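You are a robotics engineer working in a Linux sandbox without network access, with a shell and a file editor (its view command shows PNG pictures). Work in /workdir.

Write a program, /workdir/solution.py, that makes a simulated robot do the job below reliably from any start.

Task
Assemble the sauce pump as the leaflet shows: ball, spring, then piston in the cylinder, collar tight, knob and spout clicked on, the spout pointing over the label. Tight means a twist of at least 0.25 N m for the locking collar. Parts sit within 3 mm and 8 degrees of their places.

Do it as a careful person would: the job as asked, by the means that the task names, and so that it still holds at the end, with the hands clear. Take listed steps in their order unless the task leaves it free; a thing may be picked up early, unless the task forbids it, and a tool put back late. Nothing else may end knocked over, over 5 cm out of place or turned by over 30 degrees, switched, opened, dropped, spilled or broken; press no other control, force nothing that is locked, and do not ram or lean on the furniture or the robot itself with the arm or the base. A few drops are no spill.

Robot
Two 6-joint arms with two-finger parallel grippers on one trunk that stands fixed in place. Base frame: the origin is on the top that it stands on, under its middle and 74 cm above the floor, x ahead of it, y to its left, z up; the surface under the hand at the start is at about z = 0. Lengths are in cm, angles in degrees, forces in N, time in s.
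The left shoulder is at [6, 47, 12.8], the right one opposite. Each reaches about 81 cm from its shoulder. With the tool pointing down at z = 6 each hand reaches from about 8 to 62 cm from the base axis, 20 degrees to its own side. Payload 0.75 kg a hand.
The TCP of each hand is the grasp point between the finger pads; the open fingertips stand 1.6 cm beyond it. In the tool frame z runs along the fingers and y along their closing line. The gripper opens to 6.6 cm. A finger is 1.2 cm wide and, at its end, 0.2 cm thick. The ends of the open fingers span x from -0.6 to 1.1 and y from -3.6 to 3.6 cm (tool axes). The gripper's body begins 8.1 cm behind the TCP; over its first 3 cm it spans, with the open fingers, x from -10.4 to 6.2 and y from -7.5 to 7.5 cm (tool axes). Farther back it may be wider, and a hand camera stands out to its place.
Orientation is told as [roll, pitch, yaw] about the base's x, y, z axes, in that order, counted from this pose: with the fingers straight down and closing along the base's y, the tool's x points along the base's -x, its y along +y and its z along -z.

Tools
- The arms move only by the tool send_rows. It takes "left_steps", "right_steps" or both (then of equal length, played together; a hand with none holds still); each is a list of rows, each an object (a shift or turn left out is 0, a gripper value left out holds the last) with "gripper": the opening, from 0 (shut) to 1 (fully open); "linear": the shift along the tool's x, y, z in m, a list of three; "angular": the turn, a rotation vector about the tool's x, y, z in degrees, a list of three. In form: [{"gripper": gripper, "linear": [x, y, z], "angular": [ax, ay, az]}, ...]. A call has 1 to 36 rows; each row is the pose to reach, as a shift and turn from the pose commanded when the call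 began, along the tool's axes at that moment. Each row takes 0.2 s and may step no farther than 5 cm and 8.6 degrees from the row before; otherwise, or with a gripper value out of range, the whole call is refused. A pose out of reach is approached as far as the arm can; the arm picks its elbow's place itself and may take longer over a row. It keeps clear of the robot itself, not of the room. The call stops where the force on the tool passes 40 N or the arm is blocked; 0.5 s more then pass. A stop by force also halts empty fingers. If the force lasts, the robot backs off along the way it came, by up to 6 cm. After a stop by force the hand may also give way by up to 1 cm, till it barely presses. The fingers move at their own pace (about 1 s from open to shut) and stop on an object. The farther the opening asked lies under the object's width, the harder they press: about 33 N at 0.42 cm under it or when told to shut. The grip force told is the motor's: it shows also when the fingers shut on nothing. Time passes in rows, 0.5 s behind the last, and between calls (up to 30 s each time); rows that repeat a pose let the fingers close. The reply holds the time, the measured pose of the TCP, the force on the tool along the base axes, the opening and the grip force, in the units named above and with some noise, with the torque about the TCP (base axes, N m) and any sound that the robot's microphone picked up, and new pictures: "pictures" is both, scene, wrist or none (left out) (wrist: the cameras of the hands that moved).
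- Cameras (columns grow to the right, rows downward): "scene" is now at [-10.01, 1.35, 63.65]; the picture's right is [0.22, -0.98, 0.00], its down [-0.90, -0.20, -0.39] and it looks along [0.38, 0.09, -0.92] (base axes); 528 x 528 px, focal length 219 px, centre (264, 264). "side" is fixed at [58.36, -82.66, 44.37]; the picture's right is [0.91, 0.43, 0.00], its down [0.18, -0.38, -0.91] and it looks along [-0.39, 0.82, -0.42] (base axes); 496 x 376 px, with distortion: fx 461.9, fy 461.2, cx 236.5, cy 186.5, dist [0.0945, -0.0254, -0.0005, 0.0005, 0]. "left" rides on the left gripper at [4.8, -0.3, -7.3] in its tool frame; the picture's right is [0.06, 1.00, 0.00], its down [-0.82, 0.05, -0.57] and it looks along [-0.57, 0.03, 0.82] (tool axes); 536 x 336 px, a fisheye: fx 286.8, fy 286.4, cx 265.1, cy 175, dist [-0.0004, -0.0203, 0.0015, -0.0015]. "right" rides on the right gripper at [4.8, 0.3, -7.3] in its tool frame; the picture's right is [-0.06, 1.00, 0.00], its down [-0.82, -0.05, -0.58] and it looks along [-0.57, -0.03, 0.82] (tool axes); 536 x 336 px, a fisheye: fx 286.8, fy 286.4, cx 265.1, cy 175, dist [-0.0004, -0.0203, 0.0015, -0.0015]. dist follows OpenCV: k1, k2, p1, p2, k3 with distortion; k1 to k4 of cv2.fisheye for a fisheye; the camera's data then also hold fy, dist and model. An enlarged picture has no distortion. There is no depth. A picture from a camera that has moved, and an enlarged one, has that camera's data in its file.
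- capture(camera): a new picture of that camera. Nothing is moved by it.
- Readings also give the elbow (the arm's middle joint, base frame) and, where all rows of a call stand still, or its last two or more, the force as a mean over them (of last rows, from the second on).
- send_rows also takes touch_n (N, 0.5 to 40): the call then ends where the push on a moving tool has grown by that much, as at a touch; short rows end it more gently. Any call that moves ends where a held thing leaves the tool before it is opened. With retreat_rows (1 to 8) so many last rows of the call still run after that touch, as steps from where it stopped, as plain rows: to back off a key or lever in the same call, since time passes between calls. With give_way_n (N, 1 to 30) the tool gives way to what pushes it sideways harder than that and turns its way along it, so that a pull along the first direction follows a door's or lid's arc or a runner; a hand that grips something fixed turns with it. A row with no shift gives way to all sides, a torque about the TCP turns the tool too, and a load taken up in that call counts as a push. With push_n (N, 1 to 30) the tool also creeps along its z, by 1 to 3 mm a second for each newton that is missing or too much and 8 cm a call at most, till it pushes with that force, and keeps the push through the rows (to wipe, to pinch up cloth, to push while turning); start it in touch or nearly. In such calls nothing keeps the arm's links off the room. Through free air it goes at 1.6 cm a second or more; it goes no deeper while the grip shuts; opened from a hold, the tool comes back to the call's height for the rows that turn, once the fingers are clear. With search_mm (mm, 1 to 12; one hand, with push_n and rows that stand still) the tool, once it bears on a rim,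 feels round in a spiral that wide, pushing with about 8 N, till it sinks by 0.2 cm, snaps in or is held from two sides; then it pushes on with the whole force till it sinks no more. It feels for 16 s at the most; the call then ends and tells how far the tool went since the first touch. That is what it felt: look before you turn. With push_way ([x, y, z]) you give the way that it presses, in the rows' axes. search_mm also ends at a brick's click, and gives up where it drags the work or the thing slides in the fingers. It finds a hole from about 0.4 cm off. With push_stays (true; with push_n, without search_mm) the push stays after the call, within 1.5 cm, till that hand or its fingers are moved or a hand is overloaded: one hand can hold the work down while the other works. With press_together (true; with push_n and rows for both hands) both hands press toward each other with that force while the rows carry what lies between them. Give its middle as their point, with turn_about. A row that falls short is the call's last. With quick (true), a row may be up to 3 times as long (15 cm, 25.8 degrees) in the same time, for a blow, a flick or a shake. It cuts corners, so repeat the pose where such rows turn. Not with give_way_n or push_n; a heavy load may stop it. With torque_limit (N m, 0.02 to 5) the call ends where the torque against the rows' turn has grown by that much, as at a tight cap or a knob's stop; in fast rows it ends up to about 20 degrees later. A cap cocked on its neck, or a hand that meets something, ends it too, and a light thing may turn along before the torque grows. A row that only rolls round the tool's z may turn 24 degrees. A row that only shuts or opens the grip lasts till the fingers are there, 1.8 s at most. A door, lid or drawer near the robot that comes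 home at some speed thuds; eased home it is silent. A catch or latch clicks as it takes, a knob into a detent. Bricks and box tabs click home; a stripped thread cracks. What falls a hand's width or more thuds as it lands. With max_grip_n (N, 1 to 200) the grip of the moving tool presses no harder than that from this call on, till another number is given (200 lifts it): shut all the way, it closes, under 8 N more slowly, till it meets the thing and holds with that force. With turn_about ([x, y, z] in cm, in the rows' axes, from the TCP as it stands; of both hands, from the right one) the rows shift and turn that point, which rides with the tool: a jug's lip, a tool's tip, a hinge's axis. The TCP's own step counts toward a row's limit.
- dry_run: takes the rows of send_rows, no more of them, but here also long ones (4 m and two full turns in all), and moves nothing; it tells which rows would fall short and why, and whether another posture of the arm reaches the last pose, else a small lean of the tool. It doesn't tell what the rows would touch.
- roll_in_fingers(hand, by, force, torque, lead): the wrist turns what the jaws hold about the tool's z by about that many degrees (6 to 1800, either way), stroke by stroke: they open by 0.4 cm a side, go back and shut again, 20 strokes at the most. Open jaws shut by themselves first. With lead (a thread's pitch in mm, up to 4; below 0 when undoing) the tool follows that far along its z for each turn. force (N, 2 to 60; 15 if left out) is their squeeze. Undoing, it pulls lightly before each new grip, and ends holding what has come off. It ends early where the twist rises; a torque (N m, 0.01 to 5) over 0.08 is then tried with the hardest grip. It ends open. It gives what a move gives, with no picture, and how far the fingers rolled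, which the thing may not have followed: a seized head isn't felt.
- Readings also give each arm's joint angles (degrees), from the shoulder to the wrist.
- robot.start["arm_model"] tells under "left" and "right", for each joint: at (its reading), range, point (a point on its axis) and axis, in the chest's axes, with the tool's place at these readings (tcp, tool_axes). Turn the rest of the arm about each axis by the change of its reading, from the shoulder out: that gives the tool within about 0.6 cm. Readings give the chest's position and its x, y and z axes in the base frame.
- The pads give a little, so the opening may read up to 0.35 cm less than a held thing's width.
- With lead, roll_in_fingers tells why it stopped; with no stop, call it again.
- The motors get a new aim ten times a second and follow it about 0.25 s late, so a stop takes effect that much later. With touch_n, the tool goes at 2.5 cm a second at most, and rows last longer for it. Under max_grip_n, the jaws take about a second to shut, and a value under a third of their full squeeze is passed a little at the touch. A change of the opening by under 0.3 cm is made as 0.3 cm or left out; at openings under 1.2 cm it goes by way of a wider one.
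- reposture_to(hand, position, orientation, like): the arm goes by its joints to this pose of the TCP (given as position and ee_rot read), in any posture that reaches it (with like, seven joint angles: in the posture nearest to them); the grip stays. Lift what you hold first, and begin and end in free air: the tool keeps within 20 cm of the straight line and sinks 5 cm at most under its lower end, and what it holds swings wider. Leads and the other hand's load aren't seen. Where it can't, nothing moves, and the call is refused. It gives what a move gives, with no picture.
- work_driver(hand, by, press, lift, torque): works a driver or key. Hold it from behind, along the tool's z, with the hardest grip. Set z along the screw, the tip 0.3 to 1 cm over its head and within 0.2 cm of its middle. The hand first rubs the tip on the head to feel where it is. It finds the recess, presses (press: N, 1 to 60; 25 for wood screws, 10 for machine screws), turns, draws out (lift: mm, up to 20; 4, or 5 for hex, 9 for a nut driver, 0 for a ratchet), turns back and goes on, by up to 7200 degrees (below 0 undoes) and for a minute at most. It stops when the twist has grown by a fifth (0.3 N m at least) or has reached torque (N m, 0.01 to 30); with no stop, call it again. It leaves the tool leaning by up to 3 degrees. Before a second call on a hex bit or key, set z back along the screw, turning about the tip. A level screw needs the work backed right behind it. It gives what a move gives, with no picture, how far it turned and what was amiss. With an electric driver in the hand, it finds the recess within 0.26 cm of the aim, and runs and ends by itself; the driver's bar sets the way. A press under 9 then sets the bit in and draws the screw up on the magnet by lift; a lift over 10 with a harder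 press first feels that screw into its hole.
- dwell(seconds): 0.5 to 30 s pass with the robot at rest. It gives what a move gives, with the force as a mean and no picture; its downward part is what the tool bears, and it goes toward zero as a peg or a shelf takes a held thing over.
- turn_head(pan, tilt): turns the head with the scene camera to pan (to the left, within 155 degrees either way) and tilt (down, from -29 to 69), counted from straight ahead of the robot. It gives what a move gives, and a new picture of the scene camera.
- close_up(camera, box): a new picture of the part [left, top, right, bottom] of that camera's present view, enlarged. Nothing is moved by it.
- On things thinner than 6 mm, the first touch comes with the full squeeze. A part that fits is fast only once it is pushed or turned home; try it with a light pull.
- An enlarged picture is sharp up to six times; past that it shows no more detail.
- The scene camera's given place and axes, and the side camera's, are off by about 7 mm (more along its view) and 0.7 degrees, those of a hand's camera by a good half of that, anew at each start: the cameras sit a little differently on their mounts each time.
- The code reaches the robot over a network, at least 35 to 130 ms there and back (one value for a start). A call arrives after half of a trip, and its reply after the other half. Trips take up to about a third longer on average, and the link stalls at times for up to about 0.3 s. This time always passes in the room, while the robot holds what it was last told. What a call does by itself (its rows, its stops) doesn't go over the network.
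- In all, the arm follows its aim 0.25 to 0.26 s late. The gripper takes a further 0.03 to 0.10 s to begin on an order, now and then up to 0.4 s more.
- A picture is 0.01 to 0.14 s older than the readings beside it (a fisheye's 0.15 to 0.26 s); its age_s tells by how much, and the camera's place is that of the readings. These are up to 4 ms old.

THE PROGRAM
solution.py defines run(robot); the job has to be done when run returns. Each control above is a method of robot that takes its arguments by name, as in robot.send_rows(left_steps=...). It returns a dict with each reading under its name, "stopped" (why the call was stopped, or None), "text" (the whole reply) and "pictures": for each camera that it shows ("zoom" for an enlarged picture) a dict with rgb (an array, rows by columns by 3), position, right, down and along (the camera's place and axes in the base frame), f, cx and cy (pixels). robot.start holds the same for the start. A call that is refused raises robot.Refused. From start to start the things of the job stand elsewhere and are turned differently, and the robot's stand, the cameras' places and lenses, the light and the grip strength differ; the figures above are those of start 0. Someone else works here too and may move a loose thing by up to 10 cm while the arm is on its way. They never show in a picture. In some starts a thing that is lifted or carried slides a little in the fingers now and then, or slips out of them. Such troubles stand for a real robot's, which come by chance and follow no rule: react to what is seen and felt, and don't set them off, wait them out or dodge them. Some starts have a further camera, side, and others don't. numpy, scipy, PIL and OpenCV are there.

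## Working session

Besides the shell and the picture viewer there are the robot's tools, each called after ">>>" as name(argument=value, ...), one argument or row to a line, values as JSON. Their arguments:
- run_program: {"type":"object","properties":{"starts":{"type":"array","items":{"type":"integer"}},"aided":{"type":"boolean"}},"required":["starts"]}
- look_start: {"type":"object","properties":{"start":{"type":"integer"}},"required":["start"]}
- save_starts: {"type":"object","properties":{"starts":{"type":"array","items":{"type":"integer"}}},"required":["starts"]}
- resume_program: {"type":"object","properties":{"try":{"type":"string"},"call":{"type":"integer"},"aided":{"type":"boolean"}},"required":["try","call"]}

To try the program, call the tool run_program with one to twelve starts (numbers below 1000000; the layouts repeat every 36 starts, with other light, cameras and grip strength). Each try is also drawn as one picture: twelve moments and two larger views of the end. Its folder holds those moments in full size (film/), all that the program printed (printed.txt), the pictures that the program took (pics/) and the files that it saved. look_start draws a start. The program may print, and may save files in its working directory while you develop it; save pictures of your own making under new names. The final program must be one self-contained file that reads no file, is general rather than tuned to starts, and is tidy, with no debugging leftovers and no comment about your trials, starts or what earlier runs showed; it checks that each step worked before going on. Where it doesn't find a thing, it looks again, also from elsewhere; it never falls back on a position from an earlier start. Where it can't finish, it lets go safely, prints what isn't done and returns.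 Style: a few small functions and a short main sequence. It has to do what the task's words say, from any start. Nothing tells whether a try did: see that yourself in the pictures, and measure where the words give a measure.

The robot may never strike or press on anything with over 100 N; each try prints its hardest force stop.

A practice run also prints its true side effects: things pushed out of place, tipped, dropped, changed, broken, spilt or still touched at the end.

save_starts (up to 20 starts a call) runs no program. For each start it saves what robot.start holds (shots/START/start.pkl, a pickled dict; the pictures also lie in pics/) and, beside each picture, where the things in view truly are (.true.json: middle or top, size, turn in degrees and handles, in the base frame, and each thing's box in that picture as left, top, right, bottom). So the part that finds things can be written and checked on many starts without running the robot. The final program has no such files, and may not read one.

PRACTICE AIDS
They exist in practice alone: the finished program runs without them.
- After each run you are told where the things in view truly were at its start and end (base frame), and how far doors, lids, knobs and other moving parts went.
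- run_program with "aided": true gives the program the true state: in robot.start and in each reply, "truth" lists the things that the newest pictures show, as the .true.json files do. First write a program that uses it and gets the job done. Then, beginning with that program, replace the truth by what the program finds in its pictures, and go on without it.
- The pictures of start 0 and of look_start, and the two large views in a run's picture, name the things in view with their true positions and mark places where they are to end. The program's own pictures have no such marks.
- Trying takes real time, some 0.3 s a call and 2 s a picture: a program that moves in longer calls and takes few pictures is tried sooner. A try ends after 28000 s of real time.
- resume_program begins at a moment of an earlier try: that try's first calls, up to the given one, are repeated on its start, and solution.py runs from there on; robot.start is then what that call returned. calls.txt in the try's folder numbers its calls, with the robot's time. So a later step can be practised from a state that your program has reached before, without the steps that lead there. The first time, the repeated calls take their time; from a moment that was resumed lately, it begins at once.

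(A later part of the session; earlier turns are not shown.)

```bash
cd /workdir && ls -la . src exp && wc -l src/*.py exp/*.py && cat mk.sh ed.py
```

```text
.:
total 65256
drwxr-xr-x 10 agent agent     4096 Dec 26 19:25 .
drwxr-xr-x 22 root  root      4096 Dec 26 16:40 ..
drwxr-xr-x  2 agent agent     4096 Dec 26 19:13 __pycache__
-rw-r--r--  1 agent agent    35874 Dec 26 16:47 alltruth.txt
-rw-r--r--  1 agent agent     3702 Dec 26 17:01 dev.py
-rw-r--r--  1 agent agent      128 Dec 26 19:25 ed.py
drwxr-xr-x  2 agent agent     4096 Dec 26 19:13 exp
-rw-r--r--  1 agent agent      317 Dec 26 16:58 g1.py
-rw-r--r--  1 agent agent     1400 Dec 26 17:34 g10.py
-rw-r--r--  1 agent agent     1415 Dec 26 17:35 g11.py
-rw-r--r--  1 agent agent     2252 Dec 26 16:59 g2.py
-rw-r--r--  1 agent agent     1636 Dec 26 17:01 g3.py
-rw-r--r--  1 agent agent      512 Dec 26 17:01 g4.py
-rw-r--r--  1 agent agent      698 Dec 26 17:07 g5.py
-rw-r--r--  1 agent agent     3488 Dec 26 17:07 g6.py
-rw-r--r--  1 agent agent     2294 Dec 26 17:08 g7.py
-rw-r--r--  1 agent agent     1874 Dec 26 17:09 g8.py
-rw-r--r--  1 agent agent      994 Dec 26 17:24 g9.py
-rw-r--r--  1 agent agent 56209251 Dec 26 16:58 geo0.pkl
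-rw-r--r--  1 agent agent     3225 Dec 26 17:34 geofit.py
-rw-r--r--  1 agent agent    37666 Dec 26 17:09 kinfit.pkl
-rw-r--r--  1 agent agent     2280 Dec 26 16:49 lib0.py
-rwxr-xr-x  1 agent agent      108 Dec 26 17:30 mk.sh
-rw-r--r--  1 agent agent      629 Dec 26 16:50 mont.py
-rw-r--r--  1 agent agent      412 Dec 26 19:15 mos.py
-rw-r--r--  1 agent agent      796 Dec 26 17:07 mounts.pkl
-rw-r--r--  1 agent agent      691 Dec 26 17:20 p1.py
-rw-r--r--  1 agent agent      115 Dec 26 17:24 p2.py
-rw-r--r--  1 agent agent      621 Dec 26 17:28 p3.py
drwxr-xr-x  2 agent agent     4096 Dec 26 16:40 pics
-rw-r--r--  1 agent agent     1575 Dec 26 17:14 plotlay.py
-rw-r--r--  1 agent agent     1156 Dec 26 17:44 relook.py
drwxr-xr-x 45 agent agent     4096 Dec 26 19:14 runs
drwxr-xr-x 38 agent agent     4096 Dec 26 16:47 shots
-rw-r--r--  1 agent agent    57243 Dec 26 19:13 solution.py
drwxr-xr-x  2 agent agent     4096 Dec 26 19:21 src
drwxr-xr-x  2 agent agent     4096 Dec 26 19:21 src_v1
drwxr-xr-x  3 agent agent     4096 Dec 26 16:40 start0
-rw-r--r--  1 agent agent      305 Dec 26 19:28 t1.py
-rw-r--r--  1 agent agent     1994 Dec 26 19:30 tf.py
-rw-r--r--  1 agent agent      980 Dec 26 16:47 tr.py
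-rw-r--r--  1 agent agent   566104 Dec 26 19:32 v.png
-rw-r--r--  1 agent agent  3899058 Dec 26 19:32 v0.png
-rw-r--r--  1 agent agent  2965722 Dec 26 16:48 v1.png
-rw-r--r--  1 agent agent  2885675 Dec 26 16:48 v2.png

exp:
total 92
drwxr-xr-x  2 agent agent 4096 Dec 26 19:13 .
drwxr-xr-x 10 agent agent 4096 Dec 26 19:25 ..
-rw-r--r--  1 agent agent  878 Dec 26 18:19 c1.py
-rw-r--r--  1 agent agent 1180 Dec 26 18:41 c2.py
-rw-r--r--  1 agent agent  738 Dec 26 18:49 c3.py
-rw-r--r--  1 agent agent 2873 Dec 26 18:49 common.py
-rw-r--r--  1 agent agent  583 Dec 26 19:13 d1.py
-rw-r--r--  1 agent agent 5930 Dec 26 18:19 dbg.py
-rw-r--r--  1 agent agent 1141 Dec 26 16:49 e1.py
-rw-r--r--  1 agent agent 1734 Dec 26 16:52 e2.py
-rw-r--r--  1 agent agent 2521 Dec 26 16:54 e3.py
-rw-r--r--  1 agent agent 1701 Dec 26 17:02 e4.py
-rw-r--r--  1 agent agent  934 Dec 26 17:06 e5.py
-rw-r--r--  1 agent agent 1129 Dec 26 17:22 e6.py
-rw-r--r--  1 agent agent 2049 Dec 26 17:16 kin.py
-rw-r--r--  1 agent agent 2035 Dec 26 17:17 kin2.py
-rw-r--r--  1 agent agent  115 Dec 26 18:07 m1.py
-rw-r--r--  1 agent agent  660 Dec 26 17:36 m2.py
-rw-r--r--  1 agent agent  775 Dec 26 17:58 s1.py
-rw-r--r--  1 agent agent 1476 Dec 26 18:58 s2.py
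-rw-r--r--  1 agent agent  837 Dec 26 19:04 s3.py
-rw-r--r--  1 agent agent 1476 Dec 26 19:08 s4.py

src:
total 76
drwxr-xr-x  2 agent agent  4096 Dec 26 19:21 .
drwxr-xr-x 10 agent agent  4096 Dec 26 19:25 ..
-rw-r--r--  1 agent agent  2211 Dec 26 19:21 00_head.py
-rw-r--r--  1 agent agent  7847 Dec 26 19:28 10_shapes.py
-rw-r--r--  1 agent agent  3399 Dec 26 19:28 15_models.py
-rw-r--r--  1 agent agent 12537 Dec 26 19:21 20_fit.py
-rw-r--r--  1 agent agent 11488 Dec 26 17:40 30_arm.py
-rw-r--r--  1 agent agent  7361 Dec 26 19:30 35_find.py
-rw-r--r--  1 agent agent  5896 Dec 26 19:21 40_look.py
-rw-r--r--  1 agent agent  6352 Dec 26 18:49 60_steps.py
   83 src/00_head.py
  172 src/10_shapes.py
   47 src/15_models.py
  248 src/20_fit.py
  219 src/30_arm.py
  121 src/35_find.py
  131 src/40_look.py
  146 src/60_steps.py
   12 exp/c1.py
   17 exp/c2.py
   11 exp/c3.py
   40 exp/common.py
   11 exp/d1.py
   82 exp/dbg.py
   19 exp/e1.py
   36 exp/e2.py
   40 exp/e3.py
   27 exp/e4.py
   15 exp/e5.py
   22 exp/e6.py
   31 exp/kin.py
   32 exp/kin2.py
    3 exp/m1.py
   11 exp/m2.py
    7 exp/s1.py
   22 exp/s2.py
   15 exp/s3.py
   21 exp/s4.py
 1641 total
#!/bin/bash
cd /workdir; cat src/[0-9]*.py exp/dbg.py "$@" > solution.py; python3 -m py_compile solution.py
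def sub(f,a,b):
    f='/workdir/'+f; s=open(f).read(); assert s.count(a)==1,(f,a,s.count(a)); open(f,'w').write(s.replace(a,b))
```

```bash
cd /workdir && cat src/00_head.py src/10_shapes.py src/15_models.py
```

```text
"""Assemble the sauce pump: jar, lid, cylinder, ball, spring, piston, collar, knob, spout.

Every part has an edge model that is fitted to the pictures of the head and hand cameras.  The fit tells
where the part is, where the hand truly is and how the part sits in the fingers.  Lengths are in cm.
"""
import itertools

import cv2
import numpy as np
from scipy.linalg import block_diag
from scipy.spatial import ConvexHull, cKDTree
from scipy.spatial.transform import Rotation

# ---------------------------------------------------------------- frames

UP = np.array([0.0, 0.0, 1.0])
AXES = np.vstack([np.eye(3), -np.eye(3)])
TOOL_DOWN = np.diag([-1.0, 1.0, -1.0])


def unit(v):
    v = np.asarray(v, float)
    return v / (np.linalg.norm(v, axis=-1, keepdims=True) + 1e-12)


def turn(x=0.0, y=0.0, z=0.0):
    """Rotation matrix of a rotation vector in degrees."""
    return Rotation.from_rotvec([x, y, z], degrees=True).as_matrix()


def turn_of(R):
    return Rotation.from_matrix(R).as_rotvec(degrees=True)


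def about(axis, degrees):
    """Poses turned about one of the three axes, one for each angle."""
    a, (i, j) = np.radians(degrees), ((axis + 1) % 3, (axis + 2) % 3)
    T = np.tile(np.eye(4), (*np.shape(a), 1, 1))
    T[..., i, i], T[..., i, j], T[..., j, i], T[..., j, j] = np.cos(a), -np.sin(a), np.sin(a), np.cos(a)
    return T


def frame(p=(0, 0, 0), R=None):
    T = np.eye(4)
    T[:3, 3] = p
    if R is not None:
        T[:3, :3] = R
    return T


def inv(T):
    return frame(-T[:3, :3].T @ T[:3, 3], T[:3, :3].T)


def apply(T, P):
    return np.asarray(P, float) @ T[:3, :3].T + T[:3, 3]


def nudged(T, d):
    """T shifted by d[:3] and turned about its own origin by d[3:] (base axes, degrees)."""
    return frame(T[:3, 3] + d[:3], turn(*d[3:]) @ T[:3, :3])


def offset(A, B):
    """The nudge that takes A to B."""
    return np.r_[B[:3, 3] - A[:3, 3], turn_of(B[:3, :3] @ A[:3, :3].T)]


def raised(T, dz):
    return frame(dz * UP) @ T


def yaw_of(T):
    return np.degrees(np.arctan2(T[1, 0], T[0, 0]))


def angle(a, b):
    return np.degrees(np.arccos(np.clip(unit(a) @ unit(b), -1, 1)))


def wrap(a, period=360):
    return (a + period / 2) % period - period / 2


# ---------------------------------------------------------------- shapes


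class Lathe:
    """An (r, z) profile swept round a vertical axis, or round a rectangle of half sides `core`.

    `rims` are the profile's points that show as edges; `plain` tells whether its colour can be relied on.
    """
    CELL = 0.02

    def __init__(self, profile, at=(0, 0), core=(0, 0), rims=None, plain=True):
        self.profile, self.at, self.core = np.array(profile, float), np.r_[at, 0.0], np.r_[core, 0.0]
        self.plain = plain
        self.rims = [i for i in (range(len(profile)) if rims is None else rims) if profile[i][0] > 0]
        self.low = self.profile.min(0) - 0.1
        cells = np.rint((self.profile - self.low) / self.CELL).astype(np.int32)
        grid = cv2.fillPoly(np.zeros(cells.max(0)[::-1] + 5, np.uint8), [cells], 1)
        if self.profile[:, 0].min() == 0:
            grid[:, :5] = grid[:, 6:7]
        self.grid = cv2.erode(grid, np.ones((3, 3), np.uint8)).astype(bool)
        half = self.core + np.array([1, 1, 0]) * self.profile[:, 0].max()
        self.box = self.at + np.array([-half + self.profile[:, 1].min() * UP, half + self.profile[:, 1].max() * UP])

    def ring(self, r, z, count):
        """Points evenly spread round the shape at one profile point, with their outward directions."""
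        a = np.radians(np.concatenate([np.linspace(q, q + 90, 31) for q in range(0, 360, 90)] + [[360]]))
        corner = np.repeat([[1, 1, 0], [-1, 1, 0], [-1, -1, 0], [1, -1, 0], [1, 1, 0]], 31, 0)[:len(a)]
        P = self.at + corner * self.core + np.c_[r * np.cos(a), r * np.sin(a), np.full(len(a), z)]
        run = np.r_[0, np.cumsum(np.linalg.norm(np.diff(P, axis=0), axis=1) + 1e-9)]
        s = (np.arange(count) + 0.5) * run[-1] / count
        a = np.interp(s, run, a)
        return np.column_stack([np.interp(s, run, c) for c in P.T]), np.c_[np.cos(a), np.sin(a), 0 * a]

    def edges(self, eye, step):
        """Points and directions of the rims, and of the walls' outlines as seen from `eye`."""
        for r, z in self.profile[self.rims]:
            P, out = self.ring(r, z, max(12, int((2 * np.pi * r + 4 * self.core.sum()) / step)))
            yield P, np.cross(UP, out)
        for (r, z), (r2, z2) in zip(self.profile, self.profile[1:]):
            if z2 - z < 0.35 or min(r, r2) == 0:
                continue
            P, out = self.ring(r, z, 360)
            facing = np.sum((out * (z2 - z) - UP * (r2 - r)) * (eye - P), 1) > 0
            share = (np.arange(n := max(2, int((z2 - z) / step))) + 0.5)[:, None] / n
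            for i in np.flatnonzero(facing != np.roll(facing, 1)):
                along = out[i] * (r2 - r) + UP * (z2 - z)
                yield P[i] + share * along, np.tile(unit(along), (n, 1))

    def skin(self):
        """Points on the surface that span the shape."""
        return np.vstack([self.ring(r, z, 12 + int(4 * r + 3 * self.core.sum()))[0] for r, z in self.profile if r > 0])

    def inside(self):
        """Points that lie well within the shape's outline from any side."""
        heights = np.linspace(*self.box[:, 2], 7)[1:-1] if len(self.rims) > 1 else self.profile[self.rims, 1]
        radii = [max(self.profile[self.profile[:, 1] >= z - 0.01, 0].max() - 1, 0) for z in heights]
        return np.vstack([self.ring(r, z, self.plain * 30 // len(heights))[0] for r, z in zip(radii, heights)])

    def radius(self, P):
        return np.linalg.norm(np.maximum(np.abs(P[:, :2] - self.at[:2]) - self.core[:2], 0), axis=1)

    def holds(self, P):
        i = np.clip(np.rint((np.c_[self.radius(P), P[:, 2]] - self.low) / self.CELL), 0, np.array(self.grid.shape[::-1]) - 1)
        return self.grid[i[:, 1].astype(int), i[:, 0].astype(int)]

    def gap(self, P):
        beside, beyond = self.radius(P) - self.profile[:, 0].max(), np.maximum(self.box[0, 2] - P[:, 2], P[:, 2] - self.box[1, 2])
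        return np.where((beside > 0) & (beyond > 0), np.hypot(beside, beyond), np.maximum(beside, beyond))


class Tube:
    """A round tube along a path."""

    def __init__(self, path, radius):
        path = np.array(path, float)
        self.run = np.r_[0, np.cumsum(np.linalg.norm(np.diff(path, axis=0), axis=1))]
        self.path, self.radius = path, radius
        self.box = np.array([path.min(0) - radius, path.max(0) + radius])
        self.tree = cKDTree(self.points(0.05))

    def points(self, step):
        return np.column_stack([np.interp(np.arange(step / 2, self.run[-1], step), self.run, c) for c in self.path.T])

    def edges(self, eye, step):
        P = self.points(step)
        along = unit(np.gradient(P, axis=0))
        side = np.cross(along, unit(eye - P))
        keep = np.linalg.norm(side, axis=1) > 0.4
        for sign in (1, -1):
            yield (P + sign * self.radius * unit(side))[keep], along[keep]

    def skin(self):
        return (self.points(0.4)[:, None] + self.radius * AXES).reshape(-1, 3)

    def inside(self):
        return self.points(0.25)

    def holds(self, P):
        return np.isfinite(self.tree.query(P, distance_upper_bound=0.9 * self.radius)[0])

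    def gap(self, P):
        return self.tree.query(P, distance_upper_bound=6)[0] - self.radius


class Ball:
    """A ball that stands on the origin."""

    def __init__(self, radius):
        self.radius, self.box = radius, radius * np.array([[-1, -1, 0], [1, 1, 2]])

    def edges(self, eye, step):
        way = eye - self.radius * UP
        lean, first = self.radius / np.linalg.norm(way), unit(np.cross(way, [1, 0.01, 0]))
        a = np.arange(0, 2 * np.pi, step / self.radius / 2)[:, None]
        out = np.cos(a) * first + np.sin(a) * np.cross(unit(way), first)
        yield self.radius * (UP + lean * unit(way) + np.sqrt(1 - lean ** 2) * out), np.cross(unit(way), out)

    def skin(self):
        return self.radius * (UP + AXES)

    def inside(self):
        return self.radius * (UP + 0.4 * AXES)

    def holds(self, P):
        return self.gap(P) < -0.04

    def gap(self, P):
        return np.linalg.norm(P - self.radius * UP, axis=1) - self.radius


class Block:
    """The convex hull of some corners, with the edges `lines` (pairs of corners) to fit."""

    def __init__(self, corners, lines=()):
        self.corners, self.lines = np.array(corners, float), lines
        self.planes = np.unique(ConvexHull(self.corners).equations.round(5), axis=0)
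        self.box = np.array([self.corners.min(0), self.corners.max(0)])

    def edges(self, eye, step):
        for i, j in self.lines:
            along = self.corners[j] - self.corners[i]
            share = (np.arange(n := max(3, int(np.linalg.norm(along) / step))) + 0.5)[:, None] / n
            yield self.corners[i] + share * along, np.tile(unit(along), (n, 1))

    def skin(self):
        return self.corners

    def inside(self):
        return np.vstack([self.corners + share * (self.corners.mean(0) - self.corners) for share in (0.15, 0.5)])

    def holds(self, P):
        return self.gap(P) < -0.02

    def gap(self, P):
        return (P @ self.planes[:, :3].T + self.planes[:, 3]).max(1)


def hides(solid, P, eye, step=0.08):
    """Which of the points P the solid hides from `eye` (all in the solid's frame)."""
    way = unit(eye - P) + 1e-9
    a, b = (solid.box[0] - P) / way, (solid.box[1] - P) / way
    near = np.maximum(np.minimum(a, b).max(1), 0.05)
    far = np.minimum(np.maximum(a, b).min(1), np.linalg.norm(eye - P, axis=1))
    step = max(step, np.ptp(solid.box, axis=0).min() / 100)
    counts = np.maximum(np.ceil((far - near) / step), 0).astype(int)
    ray = np.repeat(np.arange(len(P)), counts)
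    depth = near[ray] + step * (np.arange(len(ray)) - np.repeat(np.cumsum(counts) - counts, counts))
    hidden = np.zeros(len(P), bool)
    hidden[ray[solid.holds(P[ray] + depth[:, None] * way[ray])]] = True
    return hidden


# ---------------------------------------------------------------- the parts (origin at the foot, label toward -y)


def bent(corners, cut):
    """A path through the corners, with each bend rounded off."""
    c, t = np.array(corners, float), np.linspace(0, 1, 9)[:, None]
    bends = [b + cut * ((1 - t) ** 2 * unit(a - b) + t ** 2 * unit(d - b)) for a, b, d in zip(c, c[1:], c[2:])]
    return np.vstack([c[:1], *bends, c[-1:]])


def box(xs, ys, zs, lines=()):
    return Block(list(itertools.product(xs, ys, zs)), lines)


def fingers(opening):
    """The fingers and their carriages, in the tool's frame."""
    c = np.array([[0.7, 0, 1.6], [0.7, 0.16, 1.6], [-0.3, 0, 1.6], [-0.3, 0.16, 1.6], [1.49, 2.01, -2.5], [-2.5, 0.6, -4.5],
                  [2.6, 0.3, -2.7], [2.0, 2.2, -2.7], [-2.5, 2.2, -4.5], [2.6, 0.6, -5.0], [2.6, 2.6, -5.0]]) + [0, opening / 2, 0]
    return [solid for side in (1, -1) for solid in (Block(c * [1, side, 1], [(1, 4), (0, 2), (2, 5)]),
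                                                    box((-3, 2.2), side * (opening / 2 + np.array([0.4, 3.8])), (-8, -3.4)))]


CORE = (3.35, 5.15)
NECK, PORT = (0, 1.8), (0, -3.6)
MODELS = {
    "stand": [Lathe([(0, 0), (2.05, 0), (2.05, 8.5), (1.9, 8.5), (1.75, 8.33), (1.75, 1.5), (0, 1.5)], core=CORE, rims=[2])],
    "jar": [Lathe([(0, 0), (1.4, 0), (1.65, 0.43), (1.65, 8.6), (1.5, 8.6), (1.35, 8.45), (1.35, 0.3), (0, 0.3)], core=CORE, rims=[2, 3])],
    "lid": [Lathe([(0, 0), (1.1, 0), (1.3, 0.6), (1.85, 0.6), (1.85, 0.88), (0, 0.88)], core=CORE, rims=[4]),
            Lathe([(1.56, 0.88), (1.87, 0.88), (1.87, 3.0), (1.8, 3.1), (1.66, 3.1), (1.56, 3.0)], at=NECK, rims=[1, 5], plain=False),
            Lathe([(0.59, 0.88), (0.99, 0.88), (0.99, 1.9), (0.69, 1.9), (0.59, 1.8)], at=PORT, rims=[1, 4], plain=False)],
    "cylinder": [Lathe([(0, 0), (1.25, 0), (1.42, 0.15), (1.42, 9.62), (1.8, 9.62), (1.8, 10.8), (1.26, 10.8), (1.11, 10.64), (1.11, 1), (0, 1)],
                       rims=[2, 4, 5, 6, 7])],
    "piston": [Lathe([(0, 0), (0.9, 0), (1.05, 0.2), (1.05, 0.78), (1.05, 1.06), (1.05, 1.75), (0, 1.8)], rims=[2, 3, 4, 5]),
               Lathe([(0, 1.7), (0.49, 1.8), (0.49, 7.64), (0.38, 7.8), (0, 7.8)], rims=[2, 3], plain=False)],
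    "spring": [Lathe([(0.83, 0.15), (0.96, 0.15), (0.96, 4.65), (0.83, 4.65)], rims=[1, 2, 3])],
    "collar": [Lathe([(2.0, 0), (2.5, 0), (2.5, 2.58), (2.31, 2.8), (0.56, 2.8), (0.56, 2.4), (2.0, 2.4)], rims=[1, 2, 3, 4])],
    "knob": [Lathe([(0, 0), (1.0, 0), (1.0, 1.3), (2.0, 1.3), (2.0, 2.3), (1.6, 2.7), (0, 2.7)], rims=[1, 3, 4, 5])],
    "ball": [Ball(0.8)],
    "spout": [Lathe([(0, 0), (0.42, 0), (0.54, 0.14), (0.54, 1.05), (0.95, 1.05), (0.95, 2.72), (0.82, 2.85), (0, 2.85)], rims=[2, 4, 5]),
              Tube(bent([(0, 0, 2.85), (0, 0, 6), (0, -5.88, 6), (0, -6.28, 4.1)], 1.36), 0.52)],
    "label": [box((-3, 3), (-7.25, -7.2), (2.85, 6.85), [(0, 1), (1, 5), (5, 4), (4, 0)])],
    "leaflet": [Block([(x, y, z) for x in (-21, 21) for y, z in ((-9.65, 0.2), (4.4, 26.4), (9.65, 0))], [(0, 1), (1, 4), (4, 3), (3, 0)])],
    "rack": [box((15.7, 17.7), (-5, -2.5), (0, 7.5)), box((-9.9, 18.9), (-2.5, 2.5), (0, 2.2), [(1, 3), (3, 7), (7, 5), (5, 1), (0, 2), (2, 6), (6, 4), (4, 0)])]
    + [Lathe([(r, 2.2), (r + 0.02, 2.2), (r + 0.02, 2.18)], at=(x, 0), rims=[0], plain=False) for x, r in ((-5.5, 1.46), (5.6, 1.09), (11.05, 1.11), (16.6, 0.6))],
}
```

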